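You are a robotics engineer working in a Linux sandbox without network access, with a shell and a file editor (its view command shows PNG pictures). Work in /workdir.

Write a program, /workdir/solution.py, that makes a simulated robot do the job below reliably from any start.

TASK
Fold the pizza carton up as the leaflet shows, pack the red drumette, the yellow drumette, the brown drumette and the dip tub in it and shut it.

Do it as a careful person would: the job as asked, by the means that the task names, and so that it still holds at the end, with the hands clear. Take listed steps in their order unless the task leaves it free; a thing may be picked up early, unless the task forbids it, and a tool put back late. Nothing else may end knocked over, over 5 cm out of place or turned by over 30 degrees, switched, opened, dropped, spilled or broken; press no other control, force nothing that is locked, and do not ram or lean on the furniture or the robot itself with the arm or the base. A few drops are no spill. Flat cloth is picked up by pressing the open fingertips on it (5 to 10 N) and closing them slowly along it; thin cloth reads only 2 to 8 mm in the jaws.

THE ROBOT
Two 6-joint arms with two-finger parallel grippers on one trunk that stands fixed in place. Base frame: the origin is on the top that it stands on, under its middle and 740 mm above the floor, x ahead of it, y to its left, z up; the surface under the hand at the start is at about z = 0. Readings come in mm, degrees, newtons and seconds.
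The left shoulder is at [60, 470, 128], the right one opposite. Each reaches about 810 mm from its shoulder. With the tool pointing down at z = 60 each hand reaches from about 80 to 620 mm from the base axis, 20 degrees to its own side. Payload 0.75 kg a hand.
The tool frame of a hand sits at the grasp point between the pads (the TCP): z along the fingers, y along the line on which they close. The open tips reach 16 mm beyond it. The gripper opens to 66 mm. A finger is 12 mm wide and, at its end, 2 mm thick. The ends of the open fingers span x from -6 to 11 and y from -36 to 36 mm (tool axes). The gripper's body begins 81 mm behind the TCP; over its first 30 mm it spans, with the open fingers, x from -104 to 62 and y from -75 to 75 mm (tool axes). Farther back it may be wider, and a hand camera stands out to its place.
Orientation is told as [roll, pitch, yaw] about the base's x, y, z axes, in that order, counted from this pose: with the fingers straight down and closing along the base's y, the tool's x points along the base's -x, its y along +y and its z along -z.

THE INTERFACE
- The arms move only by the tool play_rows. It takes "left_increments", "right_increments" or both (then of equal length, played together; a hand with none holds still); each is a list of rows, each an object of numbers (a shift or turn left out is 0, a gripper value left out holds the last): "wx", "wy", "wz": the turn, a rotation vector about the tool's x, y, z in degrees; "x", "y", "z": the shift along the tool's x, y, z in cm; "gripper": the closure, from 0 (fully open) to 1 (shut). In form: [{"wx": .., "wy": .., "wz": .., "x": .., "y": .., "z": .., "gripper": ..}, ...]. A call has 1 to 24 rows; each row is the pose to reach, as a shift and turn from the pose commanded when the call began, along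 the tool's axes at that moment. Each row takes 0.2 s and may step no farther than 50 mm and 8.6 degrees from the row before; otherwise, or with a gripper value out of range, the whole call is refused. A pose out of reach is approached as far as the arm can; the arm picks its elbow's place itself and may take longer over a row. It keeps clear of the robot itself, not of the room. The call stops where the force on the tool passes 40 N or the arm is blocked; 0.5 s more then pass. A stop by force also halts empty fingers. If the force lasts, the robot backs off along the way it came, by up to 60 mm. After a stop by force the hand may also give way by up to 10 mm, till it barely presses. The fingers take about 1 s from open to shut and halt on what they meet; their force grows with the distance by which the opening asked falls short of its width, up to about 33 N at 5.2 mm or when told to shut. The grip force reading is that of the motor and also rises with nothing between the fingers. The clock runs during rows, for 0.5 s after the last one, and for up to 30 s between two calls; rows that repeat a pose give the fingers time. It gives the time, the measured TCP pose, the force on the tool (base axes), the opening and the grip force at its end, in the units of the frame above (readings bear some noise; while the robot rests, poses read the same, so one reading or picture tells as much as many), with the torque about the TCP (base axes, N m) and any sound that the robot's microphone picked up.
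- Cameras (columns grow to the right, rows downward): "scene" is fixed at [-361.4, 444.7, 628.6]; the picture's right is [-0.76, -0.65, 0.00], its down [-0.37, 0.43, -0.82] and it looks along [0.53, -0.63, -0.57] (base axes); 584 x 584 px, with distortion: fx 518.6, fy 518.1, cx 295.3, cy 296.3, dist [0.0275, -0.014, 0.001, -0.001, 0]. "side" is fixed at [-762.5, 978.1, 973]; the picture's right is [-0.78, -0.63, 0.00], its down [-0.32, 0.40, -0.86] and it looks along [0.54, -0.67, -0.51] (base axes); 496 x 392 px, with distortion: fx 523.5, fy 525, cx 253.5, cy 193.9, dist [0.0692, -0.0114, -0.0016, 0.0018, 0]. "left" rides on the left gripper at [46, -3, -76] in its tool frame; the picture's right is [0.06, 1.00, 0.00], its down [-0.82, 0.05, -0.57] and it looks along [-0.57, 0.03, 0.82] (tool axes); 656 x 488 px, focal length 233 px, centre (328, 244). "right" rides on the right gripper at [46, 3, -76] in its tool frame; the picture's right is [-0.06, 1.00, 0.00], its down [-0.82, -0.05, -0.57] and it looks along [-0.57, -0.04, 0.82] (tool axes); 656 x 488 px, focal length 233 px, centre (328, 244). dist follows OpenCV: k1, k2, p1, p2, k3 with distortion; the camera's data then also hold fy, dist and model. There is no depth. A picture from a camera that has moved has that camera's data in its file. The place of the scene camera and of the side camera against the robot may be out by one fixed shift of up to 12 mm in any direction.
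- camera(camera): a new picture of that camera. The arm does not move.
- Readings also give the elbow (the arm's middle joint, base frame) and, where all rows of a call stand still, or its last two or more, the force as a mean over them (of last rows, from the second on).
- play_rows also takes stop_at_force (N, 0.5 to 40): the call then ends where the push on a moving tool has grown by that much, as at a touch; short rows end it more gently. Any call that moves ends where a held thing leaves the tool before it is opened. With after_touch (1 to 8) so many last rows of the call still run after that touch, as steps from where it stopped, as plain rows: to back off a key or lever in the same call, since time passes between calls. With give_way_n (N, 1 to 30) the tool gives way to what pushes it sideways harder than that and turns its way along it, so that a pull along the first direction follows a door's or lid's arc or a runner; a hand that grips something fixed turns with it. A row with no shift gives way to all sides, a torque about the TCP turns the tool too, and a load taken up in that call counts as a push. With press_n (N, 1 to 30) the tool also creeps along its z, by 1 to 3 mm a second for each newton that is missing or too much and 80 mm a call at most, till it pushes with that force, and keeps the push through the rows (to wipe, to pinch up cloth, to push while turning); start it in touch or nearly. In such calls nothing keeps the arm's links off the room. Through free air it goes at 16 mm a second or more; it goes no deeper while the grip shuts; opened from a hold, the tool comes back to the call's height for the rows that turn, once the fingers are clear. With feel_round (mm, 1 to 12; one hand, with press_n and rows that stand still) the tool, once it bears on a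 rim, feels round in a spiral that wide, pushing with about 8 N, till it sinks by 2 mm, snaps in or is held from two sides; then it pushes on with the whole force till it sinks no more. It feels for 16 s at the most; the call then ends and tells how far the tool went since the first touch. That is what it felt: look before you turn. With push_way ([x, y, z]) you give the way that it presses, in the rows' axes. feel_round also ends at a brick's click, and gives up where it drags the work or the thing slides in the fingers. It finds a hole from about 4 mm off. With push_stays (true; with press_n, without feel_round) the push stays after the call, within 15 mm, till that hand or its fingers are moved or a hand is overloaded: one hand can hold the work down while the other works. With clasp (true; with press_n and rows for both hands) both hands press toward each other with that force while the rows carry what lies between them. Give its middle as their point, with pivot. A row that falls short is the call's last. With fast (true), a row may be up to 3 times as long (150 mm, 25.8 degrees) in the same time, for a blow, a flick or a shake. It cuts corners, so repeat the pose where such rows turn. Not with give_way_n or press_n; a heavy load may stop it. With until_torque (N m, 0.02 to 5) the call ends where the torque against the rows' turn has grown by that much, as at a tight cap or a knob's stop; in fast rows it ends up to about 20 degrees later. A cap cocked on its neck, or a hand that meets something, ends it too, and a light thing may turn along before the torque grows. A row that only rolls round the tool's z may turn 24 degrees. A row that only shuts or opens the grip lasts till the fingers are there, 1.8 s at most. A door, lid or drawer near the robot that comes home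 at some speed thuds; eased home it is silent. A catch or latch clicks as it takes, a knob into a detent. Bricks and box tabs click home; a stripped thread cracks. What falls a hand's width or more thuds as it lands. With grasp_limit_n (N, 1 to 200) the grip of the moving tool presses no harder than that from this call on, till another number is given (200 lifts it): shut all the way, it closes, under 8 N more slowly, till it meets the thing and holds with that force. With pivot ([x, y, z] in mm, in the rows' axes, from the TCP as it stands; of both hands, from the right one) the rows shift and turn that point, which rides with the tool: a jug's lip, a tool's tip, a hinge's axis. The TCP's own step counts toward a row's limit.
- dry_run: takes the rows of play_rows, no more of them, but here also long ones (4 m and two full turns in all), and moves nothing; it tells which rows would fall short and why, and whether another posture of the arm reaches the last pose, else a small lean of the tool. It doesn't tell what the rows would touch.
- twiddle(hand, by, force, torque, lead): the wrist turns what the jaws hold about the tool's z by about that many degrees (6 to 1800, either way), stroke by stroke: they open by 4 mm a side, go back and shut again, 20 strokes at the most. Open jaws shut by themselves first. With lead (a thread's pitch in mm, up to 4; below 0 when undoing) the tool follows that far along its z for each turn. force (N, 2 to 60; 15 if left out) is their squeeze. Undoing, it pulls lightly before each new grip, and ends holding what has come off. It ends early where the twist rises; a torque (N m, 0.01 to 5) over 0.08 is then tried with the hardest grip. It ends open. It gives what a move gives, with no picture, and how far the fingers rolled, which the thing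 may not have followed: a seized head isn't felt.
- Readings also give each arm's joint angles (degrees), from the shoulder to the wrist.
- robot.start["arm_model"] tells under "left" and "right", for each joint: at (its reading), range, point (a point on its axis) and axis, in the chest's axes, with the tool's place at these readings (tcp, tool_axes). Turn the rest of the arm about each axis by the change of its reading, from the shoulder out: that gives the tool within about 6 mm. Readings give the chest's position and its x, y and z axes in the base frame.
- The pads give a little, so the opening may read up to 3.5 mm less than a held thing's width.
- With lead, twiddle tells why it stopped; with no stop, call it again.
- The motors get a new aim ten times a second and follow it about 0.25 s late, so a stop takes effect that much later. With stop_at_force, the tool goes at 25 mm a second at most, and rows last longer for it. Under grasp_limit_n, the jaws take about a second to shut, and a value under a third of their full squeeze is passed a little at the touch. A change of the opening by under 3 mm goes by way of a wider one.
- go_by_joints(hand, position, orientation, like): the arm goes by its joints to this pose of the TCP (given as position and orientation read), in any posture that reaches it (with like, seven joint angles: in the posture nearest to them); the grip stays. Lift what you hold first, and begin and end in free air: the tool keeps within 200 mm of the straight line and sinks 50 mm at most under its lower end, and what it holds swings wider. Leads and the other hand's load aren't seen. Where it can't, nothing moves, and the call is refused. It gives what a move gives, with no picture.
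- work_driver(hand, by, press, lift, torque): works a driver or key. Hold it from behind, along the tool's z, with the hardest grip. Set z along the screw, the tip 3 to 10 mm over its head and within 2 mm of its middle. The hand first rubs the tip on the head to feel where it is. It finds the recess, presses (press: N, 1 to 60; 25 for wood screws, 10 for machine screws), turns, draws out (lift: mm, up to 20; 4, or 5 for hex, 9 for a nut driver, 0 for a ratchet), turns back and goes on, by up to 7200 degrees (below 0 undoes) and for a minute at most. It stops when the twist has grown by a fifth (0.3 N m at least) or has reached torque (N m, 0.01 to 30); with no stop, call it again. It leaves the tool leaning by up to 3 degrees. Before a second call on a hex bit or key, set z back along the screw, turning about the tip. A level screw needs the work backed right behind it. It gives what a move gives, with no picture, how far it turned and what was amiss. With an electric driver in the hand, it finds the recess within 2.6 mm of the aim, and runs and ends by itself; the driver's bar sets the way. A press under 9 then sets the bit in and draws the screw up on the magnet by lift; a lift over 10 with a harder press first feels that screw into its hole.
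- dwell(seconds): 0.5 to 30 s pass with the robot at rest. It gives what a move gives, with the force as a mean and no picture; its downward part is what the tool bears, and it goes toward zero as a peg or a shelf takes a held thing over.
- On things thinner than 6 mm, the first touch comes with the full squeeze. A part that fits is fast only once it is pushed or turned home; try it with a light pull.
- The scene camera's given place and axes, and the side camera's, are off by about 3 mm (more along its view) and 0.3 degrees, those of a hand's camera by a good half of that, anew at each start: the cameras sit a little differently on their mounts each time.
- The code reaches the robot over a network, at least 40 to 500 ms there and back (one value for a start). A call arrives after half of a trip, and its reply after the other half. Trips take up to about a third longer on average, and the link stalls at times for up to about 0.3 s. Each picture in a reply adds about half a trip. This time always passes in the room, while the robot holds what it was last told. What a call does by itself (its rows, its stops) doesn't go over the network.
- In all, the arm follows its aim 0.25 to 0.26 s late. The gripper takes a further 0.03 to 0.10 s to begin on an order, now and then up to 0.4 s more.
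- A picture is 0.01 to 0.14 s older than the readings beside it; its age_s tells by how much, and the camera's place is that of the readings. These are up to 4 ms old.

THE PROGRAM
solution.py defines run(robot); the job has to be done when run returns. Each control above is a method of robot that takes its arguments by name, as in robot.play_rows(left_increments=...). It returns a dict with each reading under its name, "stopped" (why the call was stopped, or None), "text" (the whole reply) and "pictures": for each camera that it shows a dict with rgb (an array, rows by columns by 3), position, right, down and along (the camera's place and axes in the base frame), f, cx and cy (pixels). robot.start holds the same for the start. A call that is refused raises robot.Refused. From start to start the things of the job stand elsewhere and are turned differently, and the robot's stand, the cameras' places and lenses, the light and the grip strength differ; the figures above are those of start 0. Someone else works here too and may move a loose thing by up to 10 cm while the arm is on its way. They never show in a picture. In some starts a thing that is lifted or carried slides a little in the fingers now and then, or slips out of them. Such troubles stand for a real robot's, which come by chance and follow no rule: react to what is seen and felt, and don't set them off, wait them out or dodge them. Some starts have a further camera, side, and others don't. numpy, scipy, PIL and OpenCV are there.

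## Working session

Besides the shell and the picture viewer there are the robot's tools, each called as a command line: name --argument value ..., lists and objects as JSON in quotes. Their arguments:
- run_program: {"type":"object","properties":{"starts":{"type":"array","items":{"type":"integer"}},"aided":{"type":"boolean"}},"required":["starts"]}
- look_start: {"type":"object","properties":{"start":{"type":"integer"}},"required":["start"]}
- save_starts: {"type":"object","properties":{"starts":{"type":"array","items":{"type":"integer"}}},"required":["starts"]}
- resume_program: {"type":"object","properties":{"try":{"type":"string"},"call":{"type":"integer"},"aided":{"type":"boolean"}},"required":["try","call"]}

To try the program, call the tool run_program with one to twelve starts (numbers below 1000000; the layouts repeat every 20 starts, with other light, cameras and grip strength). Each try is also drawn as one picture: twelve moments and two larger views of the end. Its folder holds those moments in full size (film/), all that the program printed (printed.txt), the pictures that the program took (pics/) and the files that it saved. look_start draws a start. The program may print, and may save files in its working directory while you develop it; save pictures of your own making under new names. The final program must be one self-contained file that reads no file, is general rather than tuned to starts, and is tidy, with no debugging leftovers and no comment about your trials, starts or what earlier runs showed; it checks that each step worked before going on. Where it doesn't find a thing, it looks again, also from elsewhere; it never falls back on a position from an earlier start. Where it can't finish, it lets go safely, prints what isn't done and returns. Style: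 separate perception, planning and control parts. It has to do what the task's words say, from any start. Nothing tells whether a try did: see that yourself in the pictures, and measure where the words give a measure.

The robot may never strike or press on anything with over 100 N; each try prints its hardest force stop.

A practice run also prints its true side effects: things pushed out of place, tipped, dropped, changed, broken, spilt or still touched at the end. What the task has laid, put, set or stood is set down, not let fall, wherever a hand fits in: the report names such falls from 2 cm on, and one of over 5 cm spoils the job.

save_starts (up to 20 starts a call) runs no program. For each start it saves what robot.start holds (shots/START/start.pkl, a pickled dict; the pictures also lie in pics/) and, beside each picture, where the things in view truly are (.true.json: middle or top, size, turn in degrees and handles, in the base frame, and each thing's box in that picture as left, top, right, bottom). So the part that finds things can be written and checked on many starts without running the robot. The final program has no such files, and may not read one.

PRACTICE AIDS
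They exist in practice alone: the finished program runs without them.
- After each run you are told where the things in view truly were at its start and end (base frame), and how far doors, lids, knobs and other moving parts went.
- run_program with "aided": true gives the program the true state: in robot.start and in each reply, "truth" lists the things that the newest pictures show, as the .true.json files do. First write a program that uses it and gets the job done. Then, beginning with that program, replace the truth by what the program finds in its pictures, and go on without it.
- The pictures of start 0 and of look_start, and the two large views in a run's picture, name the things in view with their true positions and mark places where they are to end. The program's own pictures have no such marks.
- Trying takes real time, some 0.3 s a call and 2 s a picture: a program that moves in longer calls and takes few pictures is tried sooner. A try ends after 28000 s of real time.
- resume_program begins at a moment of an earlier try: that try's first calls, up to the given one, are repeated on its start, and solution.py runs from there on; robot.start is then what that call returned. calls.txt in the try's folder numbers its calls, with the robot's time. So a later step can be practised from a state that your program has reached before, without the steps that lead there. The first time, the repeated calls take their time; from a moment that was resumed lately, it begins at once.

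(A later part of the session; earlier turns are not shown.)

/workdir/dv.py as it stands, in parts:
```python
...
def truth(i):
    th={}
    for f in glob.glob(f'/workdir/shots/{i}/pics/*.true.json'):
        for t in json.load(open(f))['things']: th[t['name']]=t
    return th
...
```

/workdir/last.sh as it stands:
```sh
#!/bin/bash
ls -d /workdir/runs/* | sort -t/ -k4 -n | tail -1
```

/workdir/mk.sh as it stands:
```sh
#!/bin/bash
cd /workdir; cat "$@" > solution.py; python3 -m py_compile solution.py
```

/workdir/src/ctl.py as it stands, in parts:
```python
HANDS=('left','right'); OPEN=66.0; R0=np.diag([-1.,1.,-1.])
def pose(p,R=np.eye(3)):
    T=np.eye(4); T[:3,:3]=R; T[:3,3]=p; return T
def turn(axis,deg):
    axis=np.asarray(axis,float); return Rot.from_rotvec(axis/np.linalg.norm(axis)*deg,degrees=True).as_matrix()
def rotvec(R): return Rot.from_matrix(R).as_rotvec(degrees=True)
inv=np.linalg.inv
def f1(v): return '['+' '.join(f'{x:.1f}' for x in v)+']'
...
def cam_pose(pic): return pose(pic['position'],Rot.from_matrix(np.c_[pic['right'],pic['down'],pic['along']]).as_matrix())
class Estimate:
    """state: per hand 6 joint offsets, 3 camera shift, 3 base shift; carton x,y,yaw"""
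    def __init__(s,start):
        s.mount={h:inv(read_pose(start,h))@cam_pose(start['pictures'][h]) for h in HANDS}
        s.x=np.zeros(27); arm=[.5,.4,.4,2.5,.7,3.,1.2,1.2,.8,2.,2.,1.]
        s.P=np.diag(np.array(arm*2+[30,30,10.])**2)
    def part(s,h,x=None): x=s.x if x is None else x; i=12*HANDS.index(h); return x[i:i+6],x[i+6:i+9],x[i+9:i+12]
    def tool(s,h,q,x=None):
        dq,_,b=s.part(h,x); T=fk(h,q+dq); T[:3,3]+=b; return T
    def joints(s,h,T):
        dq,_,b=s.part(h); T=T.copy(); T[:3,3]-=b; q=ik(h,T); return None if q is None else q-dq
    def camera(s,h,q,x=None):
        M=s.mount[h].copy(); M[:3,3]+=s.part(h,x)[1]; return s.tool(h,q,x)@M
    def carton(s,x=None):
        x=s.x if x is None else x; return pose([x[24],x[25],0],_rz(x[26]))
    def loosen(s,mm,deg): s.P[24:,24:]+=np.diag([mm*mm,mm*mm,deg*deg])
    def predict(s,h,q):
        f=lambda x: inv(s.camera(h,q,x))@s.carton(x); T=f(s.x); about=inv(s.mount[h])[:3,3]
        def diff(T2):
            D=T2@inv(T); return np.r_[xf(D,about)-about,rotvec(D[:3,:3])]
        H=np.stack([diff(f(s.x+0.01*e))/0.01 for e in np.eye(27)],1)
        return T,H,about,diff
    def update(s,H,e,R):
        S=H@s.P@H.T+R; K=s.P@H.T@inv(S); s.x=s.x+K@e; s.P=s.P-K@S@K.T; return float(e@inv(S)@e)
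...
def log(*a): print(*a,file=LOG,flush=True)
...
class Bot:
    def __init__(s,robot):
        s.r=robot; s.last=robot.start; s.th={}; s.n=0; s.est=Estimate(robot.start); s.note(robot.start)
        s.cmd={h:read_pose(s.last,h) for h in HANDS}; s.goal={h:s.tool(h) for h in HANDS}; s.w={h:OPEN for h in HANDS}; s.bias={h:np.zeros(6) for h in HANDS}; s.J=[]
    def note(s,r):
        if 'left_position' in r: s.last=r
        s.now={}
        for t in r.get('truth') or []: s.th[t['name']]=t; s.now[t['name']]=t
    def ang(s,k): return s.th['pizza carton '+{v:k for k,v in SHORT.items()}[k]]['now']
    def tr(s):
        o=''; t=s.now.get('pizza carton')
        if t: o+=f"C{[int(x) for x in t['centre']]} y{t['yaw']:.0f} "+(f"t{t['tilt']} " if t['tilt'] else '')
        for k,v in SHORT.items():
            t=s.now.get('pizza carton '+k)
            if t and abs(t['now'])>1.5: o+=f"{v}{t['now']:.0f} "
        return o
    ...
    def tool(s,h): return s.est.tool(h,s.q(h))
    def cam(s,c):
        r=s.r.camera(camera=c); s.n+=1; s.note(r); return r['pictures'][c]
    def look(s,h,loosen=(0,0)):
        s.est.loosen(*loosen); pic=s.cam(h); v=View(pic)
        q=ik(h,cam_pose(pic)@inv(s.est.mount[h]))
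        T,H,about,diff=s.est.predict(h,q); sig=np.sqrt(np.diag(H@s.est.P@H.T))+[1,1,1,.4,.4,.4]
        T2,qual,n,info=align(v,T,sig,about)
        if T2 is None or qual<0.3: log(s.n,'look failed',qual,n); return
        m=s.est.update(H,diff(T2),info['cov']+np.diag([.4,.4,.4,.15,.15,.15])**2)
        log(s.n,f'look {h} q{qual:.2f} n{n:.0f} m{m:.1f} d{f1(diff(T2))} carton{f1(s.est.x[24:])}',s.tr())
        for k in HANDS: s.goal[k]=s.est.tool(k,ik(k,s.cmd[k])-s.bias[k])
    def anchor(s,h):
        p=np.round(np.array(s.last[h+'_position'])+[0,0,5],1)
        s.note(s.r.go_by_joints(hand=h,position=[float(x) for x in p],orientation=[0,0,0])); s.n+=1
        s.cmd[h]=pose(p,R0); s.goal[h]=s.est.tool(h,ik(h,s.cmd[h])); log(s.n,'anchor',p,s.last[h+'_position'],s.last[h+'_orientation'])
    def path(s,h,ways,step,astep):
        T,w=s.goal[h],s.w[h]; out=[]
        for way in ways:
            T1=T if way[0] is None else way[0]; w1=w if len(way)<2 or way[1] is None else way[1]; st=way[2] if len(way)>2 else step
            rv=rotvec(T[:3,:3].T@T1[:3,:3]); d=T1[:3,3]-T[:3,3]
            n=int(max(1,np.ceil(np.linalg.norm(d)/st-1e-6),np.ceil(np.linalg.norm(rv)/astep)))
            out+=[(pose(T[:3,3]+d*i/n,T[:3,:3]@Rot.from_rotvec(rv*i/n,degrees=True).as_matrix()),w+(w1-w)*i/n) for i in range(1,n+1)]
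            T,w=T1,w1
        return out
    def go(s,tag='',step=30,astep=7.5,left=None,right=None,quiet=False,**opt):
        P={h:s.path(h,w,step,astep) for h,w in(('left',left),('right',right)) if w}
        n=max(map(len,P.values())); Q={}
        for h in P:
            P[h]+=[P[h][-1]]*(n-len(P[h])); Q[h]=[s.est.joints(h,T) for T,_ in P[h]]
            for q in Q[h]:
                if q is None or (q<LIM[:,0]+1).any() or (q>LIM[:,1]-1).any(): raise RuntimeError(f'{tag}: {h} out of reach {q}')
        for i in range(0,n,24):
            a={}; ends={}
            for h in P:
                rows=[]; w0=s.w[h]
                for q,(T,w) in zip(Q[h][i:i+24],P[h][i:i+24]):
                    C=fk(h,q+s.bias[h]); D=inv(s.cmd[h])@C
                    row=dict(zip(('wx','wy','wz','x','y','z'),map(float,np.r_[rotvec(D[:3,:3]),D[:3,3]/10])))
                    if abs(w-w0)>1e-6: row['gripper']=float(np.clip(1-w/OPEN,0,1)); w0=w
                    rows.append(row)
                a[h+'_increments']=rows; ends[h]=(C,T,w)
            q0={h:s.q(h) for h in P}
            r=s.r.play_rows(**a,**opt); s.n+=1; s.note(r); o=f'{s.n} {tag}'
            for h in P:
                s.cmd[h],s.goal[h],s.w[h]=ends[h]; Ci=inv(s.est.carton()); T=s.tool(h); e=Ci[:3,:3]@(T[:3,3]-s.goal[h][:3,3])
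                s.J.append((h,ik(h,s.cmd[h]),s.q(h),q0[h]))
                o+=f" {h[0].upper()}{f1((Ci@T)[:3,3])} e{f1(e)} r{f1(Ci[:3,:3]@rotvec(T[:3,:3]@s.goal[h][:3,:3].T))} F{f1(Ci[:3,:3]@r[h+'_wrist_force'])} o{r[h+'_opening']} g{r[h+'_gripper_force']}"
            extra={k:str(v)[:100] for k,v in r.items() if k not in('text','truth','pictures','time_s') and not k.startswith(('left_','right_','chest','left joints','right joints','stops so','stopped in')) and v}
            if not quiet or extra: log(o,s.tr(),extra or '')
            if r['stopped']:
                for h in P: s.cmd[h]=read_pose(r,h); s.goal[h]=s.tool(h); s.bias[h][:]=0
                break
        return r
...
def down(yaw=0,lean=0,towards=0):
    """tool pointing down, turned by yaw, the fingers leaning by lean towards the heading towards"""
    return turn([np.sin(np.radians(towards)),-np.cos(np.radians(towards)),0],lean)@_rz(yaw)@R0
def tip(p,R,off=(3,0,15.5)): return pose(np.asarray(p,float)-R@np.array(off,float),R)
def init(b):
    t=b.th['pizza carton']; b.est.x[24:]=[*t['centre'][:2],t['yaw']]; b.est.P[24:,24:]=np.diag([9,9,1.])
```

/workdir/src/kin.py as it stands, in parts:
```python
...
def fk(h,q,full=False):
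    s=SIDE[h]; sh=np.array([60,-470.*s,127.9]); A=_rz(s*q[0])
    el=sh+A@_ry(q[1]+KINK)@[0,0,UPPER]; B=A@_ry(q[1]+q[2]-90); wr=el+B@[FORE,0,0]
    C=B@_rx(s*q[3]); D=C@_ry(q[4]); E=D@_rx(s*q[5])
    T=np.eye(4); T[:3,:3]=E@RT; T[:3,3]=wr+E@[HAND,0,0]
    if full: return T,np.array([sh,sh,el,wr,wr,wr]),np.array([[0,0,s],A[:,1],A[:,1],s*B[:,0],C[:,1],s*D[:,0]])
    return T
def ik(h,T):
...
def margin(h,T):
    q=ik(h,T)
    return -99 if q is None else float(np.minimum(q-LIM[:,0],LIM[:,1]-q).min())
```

View /workdir/tmp/a.png

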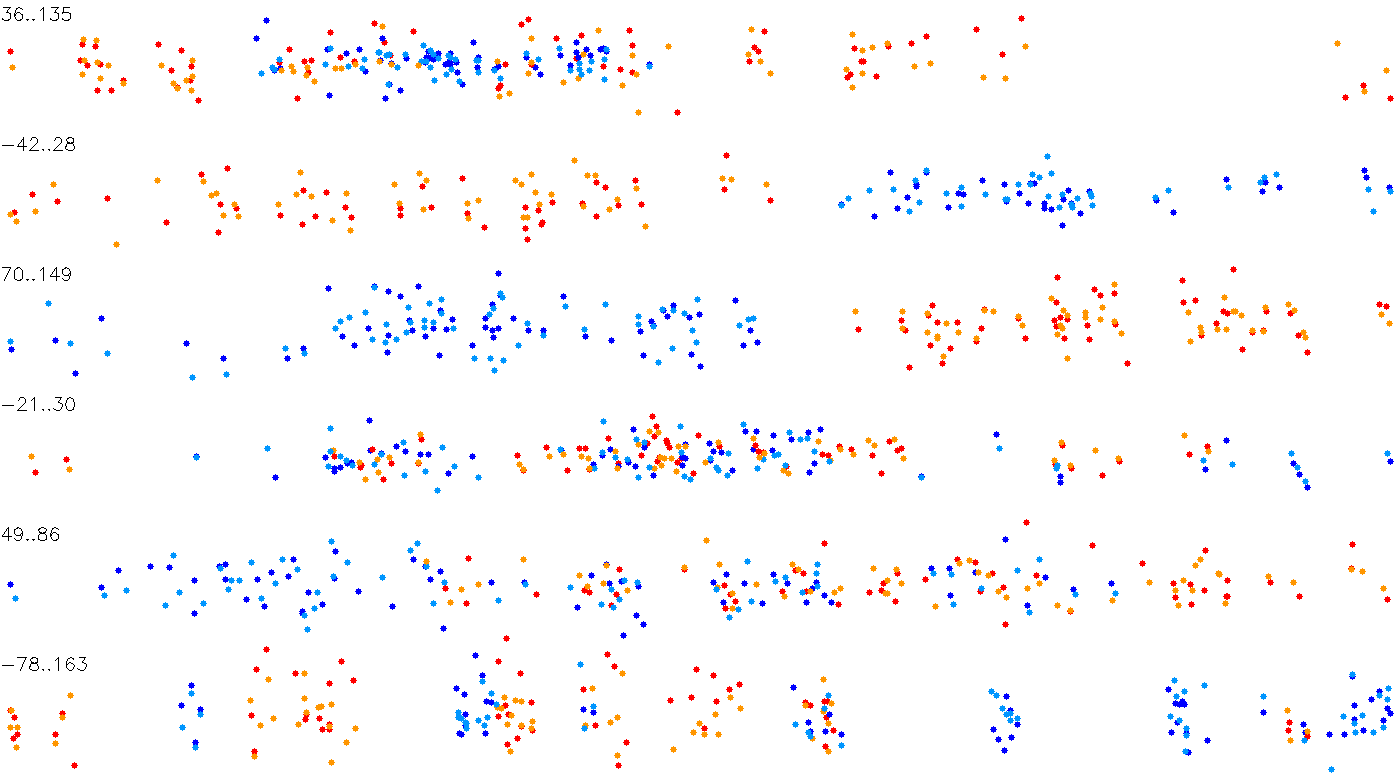

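```bash
cd /workdir
python3 - <<'E'
s=open('src/ctl.py').read()
a=s.index("    def anchor"); b=s.index("    def path(s,h,ways")
s=s[:a]+'''    def jump(s,h,T):
        q=s.est.joints(h,T)
        if q is None or margin(h,fk(h,q))<1: raise RuntimeError(f'jump: {h} out of reach {q}')
        s.way[h]=np.clip((q-s.q(h))/0.3,-1,1); C=fk(h,q+lag(h,q,s.way[h])); qc=ik(h,C)
        r=s.r.go_by_joints(hand=h,position=[float(x) for x in C[:3,3]],orientation=[float(x) for x in Rot.from_matrix(C[:3,:3]@R0).as_euler('xyz',degrees=True)],like=[float(x) for x in np.insert(qc,2,0)])
        s.note(r); s.n+=1; s.cmd[h]=C; s.goal[h]=T; s.qg[h]=q; log(s.n,'jump',s.state(h),s.tr(),r['stopped'] or '')
    def state(s,h):
        r=s.last; Ci=inv(s.est.carton()); T=s.tool(h); e=Ci[:3,:3]@(T[:3,3]-s.goal[h][:3,3])
        return f" {h[0].upper()}{f1((Ci@T)[:3,3])} e{f1(e)} r{f1(Ci[:3,:3]@rotvec(T[:3,:3]@s.goal[h][:3,:3].T))} F{f1(Ci[:3,:3]@r[h+'_wrist_force'])} o{r[h+'_opening']} g{r[h+'_gripper_force']}"
'''+s[b:]
s=s.replace("class Estimate:",'''def lag(h,q,way):
    T,P,A=fk(h,q,True); masses=((P[2],.5,2),(P[3],.5,3),((P[3]+T[:3,3])/2,1.,6))
    L=np.array([sum(m*np.cross(p-P[j],[0,0,-1])@A[j] for p,m,last in masses if j<last) for j in range(6)])/600
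    return np.array([0,-1,-.5,-2.5,-.7,0])*L+way*(np.array([.17,.37,.18,.13,.24,.23])+np.array([0,.54,.34,0,0,0])*np.abs(L))
class Estimate:''')
s=s.replace("s.bias={h:np.zeros(6) for h in HANDS}; s.J=[]","s.way={h:np.zeros(6) for h in HANDS}; s.qg={h:s.q(h) for h in HANDS}")
s=s.replace("s.goal[k]=s.est.tool(k,ik(k,s.cmd[k])-s.bias[k])","s.goal[k]=s.est.tool(k,s.qg[k])")
s=s.replace("C=fk(h,q+s.bias[h]); D","s.way[h]=np.clip(s.way[h]+(q-s.qg[h])/0.15,-1,1); s.qg[h]=q\n                    C=fk(h,q+lag(h,q,s.way[h]*s.ff)); D")
s=s.replace("s.n=0;","s.n=0; s.ff=1.;")
s=s.replace("            q0={h:s.q(h) for h in P}\n","")
a=s.index("                s.cmd[h],s.goal[h],s.w[h]=ends[h]"); b=s.index("            extra=")
s=s[:a]+"                s.cmd[h],s.goal[h],s.w[h]=ends[h]; o+=s.state(h)\n"+s[b:]
s=s.replace("s.bias[h][:]=0","s.qg[h]=s.q(h)")
s=s.replace("w+(w1-w)*i/n)","w1 if w1==0 or snap else w+(w1-w)*i/n)").replace("def path(s,h,ways,step,astep):","def path(s,h,ways,step,astep,snap=False):")
s=s.replace("def go(s,tag='',step=30,astep=7.5,","def go(s,tag='',step=25,astep=6,")
open('src/ctl.py','w').write(s)
E
cat > exp/e7.py <<'E'
def run(robot):
    b=Bot(robot); init(b); C=b.est.carton()
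    for p,R in (((0,20,130),down(200,15,0)),((-40,0,90),down(130,10,-90)),((-60,30,90),down(290,15,90))):
        b.jump('right',C@pose(p,R)); b.look('right')
    for yaw,lim,press,d in ((270,5,12,12),(270,8,20,12)):
        C=b.est.carton()
        def P(phi,z=3,w=66,x=-91.5+d):
            R=turn([0,1,0],phi)@down(yaw); sg=np.sign(R[0,1])
            return C@tip([x,0,z],R,(3,sg*w/2,15.5))
        dn=lambda: [float(v) for v in b.goal['right'][:3,:3].T@[0,0,-1]]
        b.go('above',right=[(P(-3,15),66)])
        b.go('down',right=[(P(-3,3),66,4)])
        b.go('press',right=[(None,)]*5,press_n=press,push_way=dn())
        b.cam('right')
        b.go('shut',right=[(None,0)]*3,grasp_limit_n=lim)
        b.cam('right')
        for a in (2,8,16,24):
            b.go(f'roll{a}',right=[(P(a),0)],astep=2,press_n=press,push_way=dn())
        b.cam('right')
        b.go('open',right=[(None,66)]*3)
        b.go('up',right=[(P(0,60),66)])
        b.jump('right',P(0,70)); b.look('right',(10,5))
E
./mk.sh src/kin.py src/vis0.py src/vis1.py src/ctl.py exp/e7.py
```

```text
(no output)
```

run_program --starts '[17]' --aided true

```text
start 17: the program ran to its end; ended at 55 s after 36 calls; force stops 1, the hardest at 40 N; side effects: none; picture: runs/014_start17/film.png
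truly, at the start (base frame, mm): pizza carton middle [142.0, -191.0, 2.0], turned -159.0 degrees; red drumette middle [309.0, 193.0, 18.0], turned -4.0 degrees; pizza carton inside top [143.0, -193.0, 3.0], turned -159.0 degrees; yellow drumette middle [309.0, 130.0, 19.0], turned 178.0 degrees; brown drumette middle [310.0, 70.0, 18.0], turned 4.0 degrees; dip tub middle [354.0, -98.0, 17.0], turned -83.0 degrees; leaflet middle [525.0, -262.0, 133.0], turned -99.0 degrees; oblong dish middle [310.0, 131.0, 6.0], turned 0.0 degrees; pizza carton left back ear middle [289.0, -254.0, 2.0], turned to 0.0 degrees (shut 90.0, open 0.0); pizza carton left side middle [251.0, -150.0, 2.0], turned to 0.0 degrees (shut 90.0, open 0.0); pizza carton left lid wing middle [319.0, -359.0, 2.0], turned to 0.0 degrees (shut 90.0, open 0.0); pizza carton left front ear middle [211.0, -45.0, 2.0], turned to -0.0 degrees (shut 90.0, open 0.0); pizza carton back wall middle [181.0, -295.0, 2.0], turned to -0.0 degrees (shut 90.0, open 0.0); pizza carton lid middle [219.0, -394.0, 2.0], turned to 0.0 degrees (shut 90.0, open 0.0); pizza carton inner wall middle [84.0, -37.0, 2.0], turned to 0.0 degrees (shut 90.0, open 0.0); pizza carton wall top middle [94.0, -62.0, 2.0], turned to -0.0 degrees (shut 90.0, open 0.0)
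truly, at the end (base frame, mm): pizza carton middle [161.0, -169.0, 2.0], turned -159.0 degrees; red drumette middle [309.0, 193.0, 18.0], turned -4.0 degrees; pizza carton inside top [162.0, -170.0, 3.0], turned -159.0 degrees; yellow drumette middle [309.0, 130.0, 19.0], turned 178.0 degrees; brown drumette middle [310.0, 70.0, 18.0], turned 4.0 degrees; dip tub middle [354.0, -98.0, 17.0], turned -83.0 degrees; pizza carton left side middle [269.0, -127.0, 2.0], turned to 0.6 degrees (shut 90.0, open 0.0); pizza carton left back ear middle [309.0, -230.0, 2.0], turned to 0.4 degrees (shut 90.0, open 0.0); pizza carton left front ear middle [229.0, -22.0, 2.0], turned to 0.4 degrees (shut 90.0, open 0.0); pizza carton back wall middle [201.0, -272.0, 2.0], turned to 0.0 degrees (shut 90.0, open 0.0); pizza carton front wall middle [122.0, -65.0, 2.0], turned to 0.3 degrees (shut 90.0, open 0.0); pizza carton wall top middle [112.0, -40.0, 2.0], turned to -0.0 degrees (shut 90.0, open 0.0); oblong dish middle [310.0, 131.0, 6.0], turned 0.0 degrees; pizza carton inner wall middle [102.0, -15.0, 2.0], turned to -0.0 degrees (shut 90.0, open 0.0); pizza carton right side middle [53.0, -210.0, 2.0], turned to 0.0 degrees (shut 90.0, open 0.0); pizza carton left lid wing middle [339.0, -336.0, 2.0], turned to 0.1 degrees (shut 90.0, open 0.0)
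truly, parts that move: pizza carton left back ear turns from 90 (shut) to 0 (open) degrees: 0 at the start, 0 to 0.4 on the way, 0.4 at the end; pizza carton left side turns from 90 (shut) to 0 (open) degrees: 0 at the start, 0 to 6.7 on the way, 0.6 at the end; pizza carton left lid wing turns from 90 (shut) to 0 (open) degrees: 0 at the start, 0 to 0.1 on the way, 0.1 at the end; pizza carton left front ear turns from 90 (shut) to 0 (open) degrees: -0 at the start, -0 to 0.4 on the way, 0.4 at the end; pizza carton back wall turns from 90 (shut) to 0 (open) degrees: -0 at the start, -0 to 0.2 on the way, 0 at the end; pizza carton lid turns from 90 (shut) to 0 (open) degrees: 0 at the start, 0 to 0 on the way, 0 at the end; pizza carton inner wall turns from 90 (shut) to 0 (open) degrees: 0 at the start, 0 to 0 on the way, -0 at the end; pizza carton wall top turns from 90 (shut) to 0 (open) degrees: -0 at the start, -0 to -0 on the way, -0 at the end
```

```bash
cd /workdir; cat $(./last.sh)/log.txt | cut -c1-260
```

```text
1 jump  R[-0.9 19.6 130.7] e[-0.9 -0.4 0.7] r[-0.0 0.2 -0.0] F[-2.5 -2.6 0.0] o66.1 g0.1 C[142, -191, 2] y-159  
2 look right q0.48 n62 m4.3 d[5.4 -2.3 -3.5 0.7 2.2 2.8] carton[143.1 -193.4 -159.4] C[142, -191, 2] y-159 
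3 jump  R[-39.4 -2.8 90.6] e[0.4 0.1 0.6] r[-0.1 -0.2 0.1] F[-2.9 -3.1 1.3] o66.1 g0.0 C[142, -191, 2] y-159  
4 look right q0.54 n52 m1.5 d[0.7 1.1 0.8 -0.1 -0.2 0.1] carton[143.2 -193.5 -159.8] C[142, -191, 2] y-159 
5 jump  R[-60.1 26.6 89.3] e[-0.0 0.2 -0.7] r[0.0 0.1 -0.2] F[3.2 3.2 -0.3] o66.1 g0.2 C[142, -191, 2] y-159  
6 look right q0.53 n60 m1.2 d[0.6 -0.2 0.4 -0.2 -0.0 0.0] carton[143.1 -194.0 -159.7] C[142, -191, 2] y-159 
7 above R[-110.7 -2.5 30.1] e[2.6 0.5 1.3] r[0.1 0.2 0.2] F[3.1 2.1 0.5] o66.1 g0.0 C[142, -191, 2] y-159  
8 down R[-112.6 -3.0 16.8] e[0.6 -0.0 0.0] r[0.1 0.1 -0.3] F[-1.2 -0.7 2.7] o66.1 g0.0 C[142, -191, 2] y-159  
9 press R[-113.2 -3.3 16.5] e[0.1 -0.3 -0.3] r[-0.1 0.3 -0.5] F[3.3 1.7 17.5] o65.0 g0.0 C[142, -191, 2] y-159  
11 shut R[-114.6 -2.9 16.4] e[-1.3 0.1 -0.3] r[-0.4 0.3 -0.2] F[0.7 1.0 9.4] o56.5 g3.6 C[145, -190, 2] y-160  
13 roll2 R[-111.8 -5.8 19.1] e[0.1 -2.8 -0.6] r[-0.9 1.1 0.1] F[2.8 0.8 5.9] o42.2 g1.2 C[149, -185, 2] y-160  
14 roll8 R[-109.9 -7.6 19.6] e[0.1 -4.6 -3.4] r[-1.2 0.9 0.2] F[2.5 -1.1 12.3] o21.0 g0.1 C[157, -179, 2] y-160  
15 roll16 R[-107.8 -8.6 17.6] e[-0.8 -5.6 -9.4] r[-1.3 0.7 0.1] F[0.7 -2.5 8.9] o0.1 g0.5 C[166, -174, 2] y-161  
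16 roll24 R[-105.3 -8.6 17.1] e[-2.0 -5.6 -13.5] r[-1.4 1.0 0.3] F[-0.3 -3.2 8.6] o0.1 g0.1 C[166, -174, 2] y-161  
18 open R[-113.6 -9.4 31.4] e[-10.2 -6.4 0.8] r[-2.3 3.1 1.1] F[-5.8 3.7 23.5] o63.4 g0.1 C[149, -181, 2] y-159  
19 up R[-111.1 -4.9 51.6] e[1.4 -1.9 -23.9] r[0.1 0.5 0.5] F[3.3 2.0 0.3] o66.0 g0.1 C[143, -186, 2] y-159  
20 jump  R[-112.3 -3.3 84.7] e[0.2 -0.3 -0.8] r[-0.1 -0.1 0.0] F[0.7 0.4 -2.1] o66.0 g0.0 C[143, -186, 2] y-159  
21 look right q0.47 n32 m1.5 d[-1.6 4.5 2.8 -0.0 -0.0 -0.5] carton[143.4 -188.9 -159.3] C[143, -186, 2] y-159 
22 above R[-113.4 -3.0 29.6] e[-0.1 0.0 0.8] r[0.1 0.3 0.2] F[-0.7 -1.6 1.6] o66.0 g0.0 C[143, -186, 2] y-159  
23 down R[-113.6 -2.9 16.9] e[-0.3 0.1 0.2] r[-0.0 0.3 0.2] F[-0.1 -1.1 1.9] o66.0 g0.0 C[143, -186, 2] y-159  
24 press R[-113.8 -2.8 16.3] e[-0.5 0.2 -0.5] r[-0.2 0.6 0.1] F[3.8 4.0 21.5] o64.9 g0.1 C[143, -186, 2] y-159  
26 shut R[-113.6 -3.3 16.4] e[-0.4 -0.3 -0.4] r[-0.4 0.4 0.0] F[5.3 3.8 17.8] o58.7 g6.9 C[145, -185, 2] y-159  
28 roll2 R[-113.3 -4.4 19.1] e[-1.4 -1.4 -0.5] r[-1.0 0.8 0.3] F[3.5 5.1 21.3] o58.8 g6.9 C[146, -183, 2] y-159 LS7  
29 roll8 R[-111.0 -7.4 21.4] e[-1.0 -4.4 -1.6] r[-1.3 1.3 0.4] F[3.2 3.0 19.0] o46.1 g1.5 C[151, -178, 2] y-159  
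30 roll16 R[-108.8 -9.5 21.0] e[-1.9 -6.5 -6.0] r[-1.8 1.6 0.4] F[2.5 -0.5 13.1] o22.5 g0.2 C[161, -171, 2] y-159  
31 roll24 R[-106.8 -10.5 16.5] e[-3.4 -7.5 -14.1] r[-1.8 1.5 0.3] F[4.8 0.1 20.4] o0.1 g3.6 C[170, -165, 2] y-160  
33 open R[-115.2 -11.7 26.6] e[-11.8 -8.7 -4.0] r[-2.4 3.5 1.7] F[0.1 0.4 10.0] o41.9 g0.1 C[161, -169, 2] y-159  {'stopped': 'stopped in row 1 (right hand): the force on the tool passed its limit at 40 N (the readings are from'}
34 up R[-112.0 -3.6 76.5] e[0.5 -0.6 1.0] r[-0.5 -0.1 -0.3] F[3.5 3.0 -0.9] o25.2 g0.0 C[161, -169, 2] y-159  
35 jump  R[-112.9 -2.5 85.0] e[-0.4 0.5 -0.5] r[0.2 -0.3 0.0] F[-0.1 0.7 -3.3] o25.2 g0.2 C[161, -169, 2] y-159  
36 look right q0.50 n26 m9.7 d[-23.1 8.5 5.3 -0.2 -0.4 0.0] carton[162.4 -172.0 -159.6] C[161, -169, 2] y-159 
```

```bash
cd /workdir; python3 -c "
import dv,numpy as np,json
for i in range(20):
    t=dv.truth(i); print(i,{k[13:]:v['now'] for k,v in t.items() if 'now' in v and abs(v['now'])>0.04})
t=dv.truth(0)
for k in ('pizza carton','pizza carton left side','pizza carton inside','pizza carton inner wall','pizza carton lid','red drumette'): print(json.dumps(t.get(k)))
"; cut -c1-150 runs/008_start0/log.txt | head -40; ls runs/014_start17/ runs/014_start17/pics
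```

```text
0 {}
1 {}
2 {}
3 {}
4 {}
5 {}
6 {}
7 {}
8 {}
9 {}
10 {}
11 {}
12 {}
13 {}
14 {}
15 {}
16 {}
17 {}
18 {}
19 {}
{"name": "pizza carton", "centre": [32.0, -186.0, 2.0], "size": [183.0, 173.0, 3.0], "yaw": 175.0, "tilt": 0, "foot_top_z": [0.0, 3.0]}
{"name": "pizza carton left side", "centre": [147.0, -197.0, 2.0], "moves": "turns", "axis": [-0.1, -1.0, 0.0], "pivot": [123.0, -195.0, 2.0], "now": 0.0, "shut_open": [90.0, 0.0]}
{"name": "pizza carton inside", "top": [31.0, -188.0, 3.0], "size": [156.0, 136.0], "yaw": 175.0}
{"name": "pizza carton inner wall", "centre": [47.0, -22.0, 2.0], "handles": [[49.0, -6.0, 2.0]], "moves": "turns", "axis": [1.0, -0.1, 0.0], "pivot": [45.0, -45.0, 2.0], "now": -0.0, "shut_open": [90.0, 0.0]}
null
{"name": "red drumette", "centre": [246.0, 200.0, 18.0], "size": [82.0, 37.0, 28.0], "yaw": 30.0, "tilt": 0, "foot_top_z": [4.0, 32.0], "box": [440, 0, 492, 86]}
1 above R[-72.6 -180.8 148.6] e[5.0 -4.4 -1.4] r[-0.3 -1.4 -0.7] F[2.8 -4.0 -0.3] o66.1 C[32, -186, 2] y175 t0  
2 cam right C[32, -186, 2] y175 t0 
3 down R[-82.3 -172.7 19.7] e[-0.7 5.4 15.8] r[1.9 0.1 0.3] F[0.7 -7.9 29.3] o65.0 C[25, -184, 20] y174 t7 RS-14 RFE1 RBE2 FW-1  
4 cam right C[25, -184, 20] y174 t7 RS-14 RFE1 RBE2 FW-1 
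5 p-15 w57 R[-84.9 -172.7 18.6] e[-7.6 5.7 13.5] r[2.3 0.7 0.4] F[-8.3 -2.3 27.2] o59.0 C[26, -184, 12] y174 t3 RS-21 RFE1 RBE2 FW-1 BW1  
6 p-10 w54 R[-84.0 -172.4 18.3] e[-9.0 6.2 10.2] r[2.0 0.3 0.3] F[-10.2 -0.8 24.8] o57.6 C[27, -184, 6] y174 t2 RS-17 RFE1 RBE2 FW-1 BW1  
7 p-5 w54 R[-81.6 -172.2 19.1] e[-7.7 6.5 8.5] r[2.2 0.5 0.3] F[-9.2 2.7 18.4] o56.4 C[28, -184, 4] y174 t1 RS-8 RFE1 RBE2 FW-1 BW1  
8 p0 w54 R[-78.8 -172.4 19.2] e[-6.2 6.4 6.2] r[1.8 0.0 0.3] F[-9.0 4.1 15.6] o55.1 C[28, -184, 2] y174 t0 RFE1 RBE2  
9 p5 w50 R[-66.8 -173.3 21.0] e[2.3 5.9 5.9] r[1.6 -0.9 0.3] F[-1.0 2.3 18.7] o50.4 C[36, -186, 2] y174 t0 RFE1 RBE1  
10 p10 w50 R[-64.4 -173.4 23.0] e[3.1 5.9 5.9] r[1.3 -0.8 -0.0] F[2.1 1.5 21.2] o50.5 C[36, -186, 2] y174 t0 RFE1 RBE1  
11 p15 w46 R[-60.5 -173.6 24.4] e[3.2 6.0 6.0] r[1.3 -0.8 -0.0] F[3.7 0.5 20.9] o46.4 C[35, -186, 2] y174 t0 RFE1 RBE1  
12 p20 w46 R[-57.9 -173.9 25.7] e[3.9 5.9 5.8] r[1.4 -1.0 -0.3] F[5.7 -2.6 20.5] o46.2 C[35, -186, 2] y174 t0 RFE1 RBE1  
13 cam right C[35, -186, 2] y174 t0 RFE1 RBE1 
14 p20 w66 R[-69.8 -174.1 29.2] e[1.3 4.9 5.9] r[1.4 -0.3 -0.6] F[-0.5 0.0 17.5] o65.1 C[32, -187, 2] y174 t0 RFE1 RBE1  
15 p20 w66 R[-69.9 -174.1 29.3] e[1.2 4.9 6.0] r[1.4 -0.3 -0.6] F[0.3 -0.8 16.0] o65.0 C[32, -187, 2] y174 t0 RFE1 RBE1  
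16 p0 w66 R[-78.3 -174.7 18.9] e[0.3 3.6 5.9] r[1.5 0.1 -0.3] F[-1.3 -1.8 12.3] o65.3 C[34, -188, 2] y174 t0 RFE1 RBE1  
17 p0 w50 R[-76.1 -174.5 18.9] e[-5.5 4.5 5.9] r[1.3 0.3 -0.4] F[-8.2 1.7 17.8] o50.7 C[34, -188, 2] y174 t0 RFE1 RBE1  
18 p0 w40 R[-74.0 -174.2 18.9] e[-4.4 4.9 5.9] r[1.5 0.2 0.0] F[-6.1 1.4 19.0] o41.4 C[34, -188, 2] y174 t0 RFE1 RBE1  
19 p0 w30 R[-70.6 -174.1 18.9] e[-6.0 5.4 5.9] r[1.5 0.3 0.0] F[-7.7 1.3 16.8] o29.9 C[37, -188, 2] y174 t0 RFE1 RBE1  
20 cam right C[37, -188, 2] y174 t0 RFE1 RBE1 
21 p0 w66 R[-67.7 -173.6 19.2] e[10.9 4.7 6.2] r[1.6 -1.3 -0.2] F[10.2 -3.3 17.1] o65.0 C[28, -187, 3] y173 t0 RS-4 RFE1 RBE1  
22 p0 w20 R[-63.7 -174.5 19.0] e[-4.1 5.5 6.0] r[1.5 0.3 0.1] F[-5.7 3.0 18.8] o20.7 C[33, -188, 2] y173 t0 RFE1 RBE1  
23 p0 w10 R[-61.1 -174.8 19.0] e[-6.4 5.6 6.0] r[1.5 0.1 0.1] F[-7.8 4.9 15.8] o11.4 C[36, -189, 2] y173 t0 RFE1 RBE1  
24 p0 w0 R[-55.0 -175.8 19.1] e[-5.3 5.1 6.1] r[1.4 0.2 0.2] F[-8.4 3.1 14.8] o0.0 C[41, -189, 2] y173 t0 RFE1 RBE1  
25 cam right C[41, -189, 2] y173 t0 RFE1 RBE1 
26 p0 w66 R[-70.5 -174.3 18.9] e[8.1 4.0 5.9] r[1.4 -0.7 -0.5] F[7.7 -4.5 15.5] o64.3 C[1, -188, 2] y172 t0 RS-7 RFE1 LBE1 RBE1  
27 p0 w66 R[-70.9 -174.2 18.9] e[7.7 4.1 5.9] r[1.4 -0.7 -0.5] F[7.7 -4.9 16.2] o64.3 C[0, -188, 2] y172 t0 RS-7 RFE1 LBE1 RBE1  
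28 wait R[-72.2 -173.9 18.8] e[6.4 4.4 5.8] r[1.4 -0.6 -0.4] F[5.5 -4.3 14.5] o64.5 C[0, -187, 2] y172 t0 RS-7 RFE1 LBE1 RBE1  
29 wait R[-72.7 -173.5 18.9] e[5.9 4.8 5.9] r[1.4 -0.6 -0.3] F[5.3 -2.5 15.4] o64.6 C[-1, -187, 2] y172 t0 RS-8 RFE1 LBE1 RBE1  
30 cam scene C[-1, -187, 2] y172 t0 RS-8 RFE1 LBE1 RBE1 
runs/014_start17/:
calls.txt
film
film.png
log.txt
pics
printed.txt
solution.py

runs/014_start17/pics:
000_left.json
000_left.png
000_right.json
000_right.png
000_scene.json
000_scene.png
000_side.json
000_side.png
002_right.json
002_right.png
004_right.json
004_right.png
007_right.json
007_right.png
012_right.json
012_right.png
015_right.json
015_right.png
021_right.json
021_right.png
026_right.json
026_right.png
031_right.json
031_right.png
034_right.json
034_right.png
040_right.json
040_right.png
045_right.json
045_right.png
```

```bash
cd /workdir; python3 -c "
import dv,numpy as np,json
for i in (17,3,4):
  t=dv.truth(i)
  for k,v in t.items():
    if 'handles' in v: print(i,k,v['centre'],v['handles'],v.get('pivot'))
import cv2
ims=[cv2.resize(cv2.imread(f'runs/014_start17/pics/{n}_right.png')[150:330,180:480],None,fx=3,fy=3,interpolation=cv2.INTER_CUBIC) for n in ('031','034')]
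cv2.imwrite('tmp/a.png',np.vstack(ims))
"; cat runs/014_start17/calls.txt | cut -c1-200 | sed -n 24,34p
```

```text
17 pizza carton left back ear [289.0, -254.0, 2.0] [[287.0, -276.0, 2.0]] [281.0, -228.0, 2.0]
17 pizza carton left lid wing [319.0, -359.0, 2.0] [[335.0, -365.0, 2.0]] [300.0, -363.0, 2.0]
17 pizza carton left front ear [211.0, -45.0, 2.0] [[194.0, -27.0, 2.0]] [222.0, -72.0, 2.0]
17 pizza carton inner wall [84.0, -37.0, 2.0] [[79.0, -22.0, 2.0]] [93.0, -59.0, 2.0]
3 pizza carton left front ear [252.0, -128.0, 2.0] [[242.0, -105.0, 2.0]] [252.0, -157.0, 2.0]
3 pizza carton inner wall [137.0, -74.0, 2.0] [[137.0, -59.0, 2.0]] [136.0, -98.0, 2.0]
3 pizza carton left back ear [249.0, -351.0, 2.0] [[240.0, -371.0, 2.0]] [250.0, -324.0, 2.0]
3 pizza carton right front ear [21.0, -126.0, 2.0] [[25.0, -103.0, 2.0]] [20.0, -155.0, 2.0]
4 pizza carton left front ear [280.0, -168.0, 2.0] [[282.0, -143.0, 2.0]] [266.0, -194.0, 2.0]
4 pizza carton inner wall [204.0, -66.0, 2.0] [[212.0, -52.0, 2.0]] [193.0, -87.0, 2.0]
4 pizza carton left back ear [172.0, -363.0, 2.0] [[154.0, -376.0, 2.0]] [186.0, -339.0, 2.0]
4 pizza carton right front ear [77.0, -56.0, 2.0] [[92.0, -38.0, 2.0]] [63.0, -81.0, 2.0]
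24 37.1 s play_rows
25 37.2 s camera
26 43.4 s play_rows
27 43.6 s camera
28 45.2 s play_rows
29 47.0 s play_rows
30 48.7 s play_rows
31 50.5 s play_rows
32 50.7 s camera
33 51.9 s play_rows
34 54.1 s play_rows
```

View /workdir/tmp/a.png

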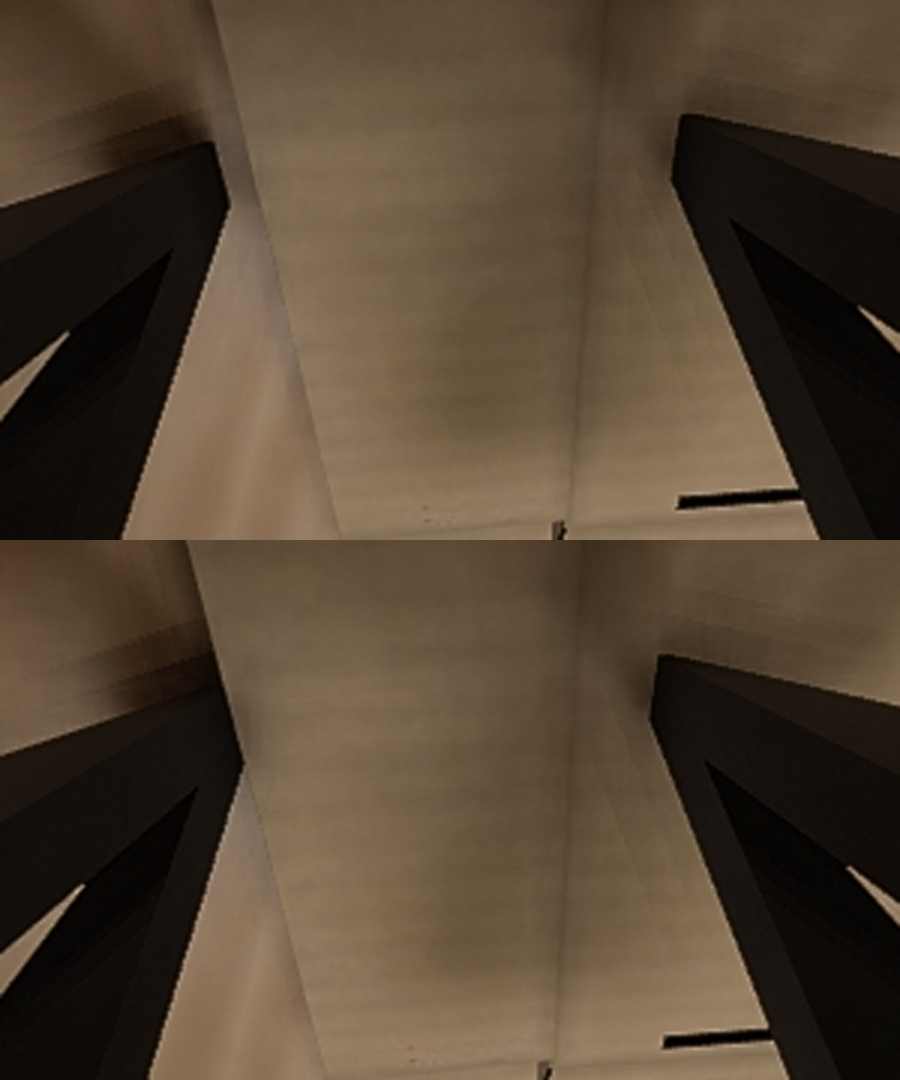

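```bash
cd /workdir; cat > exp/e7.py <<'E'
def run(robot):
    b=Bot(robot); init(b); C=b.est.carton()
    for p,R in (((0,20,130),down(200,15,0)),((-40,0,90),down(130,10,-90)),((-60,30,90),down(290,15,90))):
        b.jump('right',C@pose(p,R)); b.look('right')
    for yaw,lim,press,d,angs in ((270,8,25,12,(0,2,4,6,8,10,12,15,18,22,26)),(270,12,28,12,(0,2,4,6,8,10,12,15,18,22,26)),(270,8,25,12,(12,26))):
        C=b.est.carton(); log('---',lim,press)
        def P(phi,z=3,w=66,x=-91.5+d):
            R=turn([0,1,0],phi)@down(yaw); sg=np.sign(R[0,1])
            return C@tip([x,0,z],R,(3,sg*w/2,15.5))
        dn=lambda: [float(v) for v in b.goal['right'][:3,:3].T@[0,0,-1]]
        b.go('above',right=[(P(-3,15),66)],quiet=True)
        b.go('down',right=[(P(-3,3),66,4)],quiet=True)
        b.go('press',right=[(None,)]*5,press_n=press,push_way=dn())
        b.go('shut',right=[(None,0)]*2,grasp_limit_n=lim)
        for a in angs:
            r=b.go(f'roll{a}',right=[(P(a),0)],astep=1 if len(angs)>3 else 5,press_n=press,push_way=dn())
            if a>3 and b.ang('LS')<2: break
        if b.ang('LS')>5: b.cam('right')
        T=b.goal['right'].copy(); T[2,3]+=50
        b.go('up',right=[(T,66)],quiet=True)
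        b.jump('right',P(0,70)); b.look('right',(10,5))
E
./mk.sh src/kin.py src/vis0.py src/vis1.py src/ctl.py exp/e7.py
```

```text
(no output)
```

run_program --starts '[17]' --aided true

```text
start 17: the program ran to its end; ended at 55 s after 34 calls; force stops 1, the hardest at 42 N; side effects: none; picture: runs/015_start17/film.png
truly, at the start (base frame, mm): pizza carton middle [142.0, -191.0, 2.0], turned -159.0 degrees; red drumette middle [309.0, 193.0, 18.0], turned -4.0 degrees; pizza carton inside top [143.0, -193.0, 3.0], turned -159.0 degrees; yellow drumette middle [309.0, 130.0, 19.0], turned 178.0 degrees; brown drumette middle [310.0, 70.0, 18.0], turned 4.0 degrees; dip tub middle [354.0, -98.0, 17.0], turned -83.0 degrees; leaflet middle [525.0, -262.0, 133.0], turned -99.0 degrees; oblong dish middle [310.0, 131.0, 6.0], turned 0.0 degrees; pizza carton left back ear middle [289.0, -254.0, 2.0], turned to 0.0 degrees (shut 90.0, open 0.0); pizza carton left side middle [251.0, -150.0, 2.0], turned to 0.0 degrees (shut 90.0, open 0.0); pizza carton left lid wing middle [319.0, -359.0, 2.0], turned to 0.0 degrees (shut 90.0, open 0.0); pizza carton left front ear middle [211.0, -45.0, 2.0], turned to -0.0 degrees (shut 90.0, open 0.0); pizza carton back wall middle [181.0, -295.0, 2.0], turned to -0.0 degrees (shut 90.0, open 0.0); pizza carton lid middle [219.0, -394.0, 2.0], turned to 0.0 degrees (shut 90.0, open 0.0); pizza carton inner wall middle [84.0, -37.0, 2.0], turned to 0.0 degrees (shut 90.0, open 0.0); pizza carton wall top middle [94.0, -62.0, 2.0], turned to -0.0 degrees (shut 90.0, open 0.0)
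truly, at the end (base frame, mm): pizza carton middle [175.0, -158.0, 2.0], turned -158.0 degrees; red drumette middle [309.0, 193.0, 18.0], turned -4.0 degrees; pizza carton inside top [176.0, -160.0, 3.0], turned -158.0 degrees; yellow drumette middle [309.0, 130.0, 19.0], turned 178.0 degrees; brown drumette middle [310.0, 70.0, 18.0], turned 4.0 degrees; dip tub middle [354.0, -98.0, 17.0], turned -83.0 degrees; pizza carton left side middle [283.0, -116.0, 2.0], turned to 0.1 degrees (shut 90.0, open 0.0); pizza carton left back ear middle [323.0, -218.0, 2.0], turned to 0.4 degrees (shut 90.0, open 0.0); pizza carton left front ear middle [241.0, -11.0, 2.0], turned to 0.3 degrees (shut 90.0, open 0.0); pizza carton back wall middle [216.0, -261.0, 2.0], turned to -0.0 degrees (shut 90.0, open 0.0); pizza carton front wall middle [134.0, -55.0, 2.0], turned to 0.2 degrees (shut 90.0, open 0.0); pizza carton wall top middle [124.0, -30.0, 2.0], turned to -0.0 degrees (shut 90.0, open 0.0); oblong dish middle [310.0, 131.0, 6.0], turned 0.0 degrees; pizza carton inner wall middle [114.0, -5.0, 2.0], turned to -0.0 degrees (shut 90.0, open 0.0); pizza carton right side middle [68.0, -201.0, 2.0], turned to 0.2 degrees (shut 90.0, open 0.0); pizza carton left lid wing middle [354.0, -323.0, 2.0], turned to 0.1 degrees (shut 90.0, open 0.0)
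truly, parts that move: pizza carton left back ear turns from 90 (shut) to 0 (open) degrees: 0 at the start, 0 to 0.4 on the way, 0.4 at the end; pizza carton left side turns from 90 (shut) to 0 (open) degrees: 0 at the start, 0 to 4 on the way, 0.1 at the end; pizza carton left lid wing turns from 90 (shut) to 0 (open) degrees: 0 at the start, 0 to 0.1 on the way, 0.1 at the end; pizza carton left front ear turns from 90 (shut) to 0 (open) degrees: -0 at the start, -0 to 0.3 on the way, 0.3 at the end; pizza carton back wall turns from 90 (shut) to 0 (open) degrees: -0 at the start, -0 to 0.1 on the way, -0 at the end; pizza carton lid turns from 90 (shut) to 0 (open) degrees: 0 at the start, 0 to 0 on the way, 0 at the end; pizza carton inner wall turns from 90 (shut) to 0 (open) degrees: 0 at the start, 0 to 0 on the way, -0 at the end; pizza carton wall top turns from 90 (shut) to 0 (open) degrees: -0 at the start, -0 to -0 on the way, -0 at the end
```

```bash
cd /workdir; tail -n +7 $(./last.sh)/log.txt | cut -c1-200
```

```text
--- 8 25
9 press R[-112.7 -2.7 16.5] e[0.6 0.3 -0.2] r[-0.3 0.1 -1.1] F[13.3 7.7 29.4] o63.6 g0.1 C[142, -191, 2] y-159  
10 shut R[-114.5 -2.9 16.2] e[-1.3 0.1 -0.5] r[-0.6 0.4 -0.8] F[2.7 4.4 23.4] o57.0 g7.2 C[145, -190, 2] y-159  
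11 roll0 R[-114.8 -4.8 18.1] e[-2.3 -1.8 -0.4] r[-1.1 0.9 -0.0] F[4.2 6.4 27.5] o57.2 g6.6 C[146, -189, 2] y-159 LS4  
12 roll2 R[-113.9 -5.7 19.3] e[-1.9 -2.7 -0.3] r[-1.4 1.3 0.3] F[5.7 5.6 28.2] o54.3 g1.4 C[147, -188, 1] y-159  
13 roll4 R[-111.9 -9.2 19.8] e[-0.5 -6.2 -1.0] r[-1.8 1.7 0.4] F[6.3 2.8 23.4] o35.8 g3.0 C[153, -181, 2] y-159  
15 jump  R[-112.8 -3.1 85.0] e[-0.3 -0.1 -0.5] r[0.2 0.1 -0.0] F[0.3 -0.2 -2.3] o65.9 g0.1 C[154, -181, 2] y-159  
16 look right q0.46 n34 m4.3 d[-13.9 5.4 3.4 -0.0 -0.2 -0.3] carton[154.9 -184.3 -159.4] C[154, -181, 2] y-159 
--- 12 28
19 press R[-113.9 -2.3 16.5] e[-0.6 0.7 -0.3] r[-0.4 0.3 -0.7] F[2.8 1.7 7.0] o65.4 g0.1 C[154, -181, 2] y-159  {'stopped': 'stopped in row 5 (right hand): the force on the tool passed its limit at 42
20 shut R[-114.9 -2.6 17.0] e[-1.0 -0.3 0.5] r[-0.3 0.3 0.3] F[-1.4 -1.3 2.7] o52.7 g2.6 C[155, -180, 2] y-159  
21 roll0 R[-117.3 -5.8 18.3] e[-4.8 -2.8 -0.2] r[-1.4 1.9 0.4] F[0.3 2.2 14.2] o40.0 g1.5 C[155, -178, 2] y-159  
22 roll2 R[-118.3 -11.1 18.8] e[-6.3 -8.1 -0.9] r[-2.5 2.9 0.4] F[6.8 2.9 20.3] o19.5 g2.2 C[164, -168, 2] y-159  
23 roll4 R[-118.8 -14.4 17.9] e[-7.5 -11.4 -2.9] r[-3.2 3.4 0.4] F[4.2 1.6 22.6] o0.1 g22.2 C[173, -160, 2] y-159  
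25 jump  R[-112.6 -3.1 85.0] e[-0.1 -0.1 -0.5] r[-0.1 0.3 0.0] F[0.3 -0.7 -2.8] o66.1 g0.1 C[164, -169, 2] y-159  
26 look right q0.47 n36 m3.6 d[-13.4 7.3 5.3 -0.1 0.0 -0.4] carton[165.1 -172.3 -159.1] C[164, -169, 2] y-159 
--- 8 25
29 press R[-114.6 -3.0 16.1] e[-1.3 -0.0 -0.7] r[-0.3 0.3 -0.6] F[9.8 6.2 28.5] o63.8 g0.1 C[164, -169, 2] y-159  
30 shut R[-114.9 -4.0 16.0] e[-1.6 -1.0 -0.7] r[-0.7 0.4 -0.2] F[5.8 5.3 24.4] o57.0 g8.7 C[167, -167, 2] y-159  
31 roll12 R[-112.7 -9.2 22.7] e[-4.1 -6.2 -2.3] r[-1.7 1.7 0.5] F[5.0 2.5 23.0] o44.9 g1.2 C[173, -159, 2] y-158  
33 jump  R[-112.4 -2.9 85.0] e[0.1 0.1 -0.5] r[0.1 0.0 0.3] F[3.9 2.9 -0.7] o65.8 g0.2 C[175, -158, 2] y-158  
34 look right q0.47 n35 m2.9 d[-14.0 5.7 3.7 -0.1 0.0 -0.3] carton[176.7 -162.0 -158.8] C[175, -158, 2] y-158 
```

```bash
cd /workdir; cat > exp/e8.py <<'E'
def run(robot):
    b=Bot(robot); init(b); C=b.est.carton()
    for p,R in (((0,20,130),down(200,15,0)),((20,20,100),down(130,10,-90)),((60,30,90),down(270,15,90))):
        b.jump('right',C@pose(p,R)); b.look('right')
    yaw,lim,press,d=270,6,15,13
    C=b.est.carton()
    def P(phi,z=3,w=66,x=91.5-d):
        R=turn([0,-1,0],phi)@down(yaw); sg=-np.sign(R[0,1])
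        return C@tip([x,0,z],R,(3,sg*w/2,15.5))
    dn=lambda: [float(v) for v in b.goal['right'][:3,:3].T@[0,0,-1]]
    b.go('above',right=[(P(-20,45),66)],quiet=True)
    b.go('down',right=[(P(-20,3),66,8)])
    b.go('press',right=[(None,)]*5,press_n=press,push_way=dn())
    b.cam('right')
    b.go('shut',right=[(P(-20,3,58),0)]*2,grasp_limit_n=lim,step=2)
    for a in (-17,-14,-11,-8,-4,0,4,8,12,16):
        r=b.go(f'roll{a}',right=[(P(a,3,b.last['right_opening']),0)],astep=1,press_n=press,push_way=dn())
    b.cam('right')
    for a in (8,0,0):
        r=b.go(f'roll{a}',right=[(P(a,3,b.last['right_opening']),0)],astep=2,press_n=press,push_way=dn())
    b.cam('right')
    b.go('open',right=[(None,66)]*8)
    T=b.goal['right'].copy(); T[2,3]+=70
    b.go('up',right=[(T,66)])
    b.go('wait',right=[(None,)]*24)
    b.cam('scene'); log(b.tr())
E
./mk.sh src/kin.py src/vis0.py src/vis1.py src/ctl.py exp/e8.py
```

```text
(no output)
```

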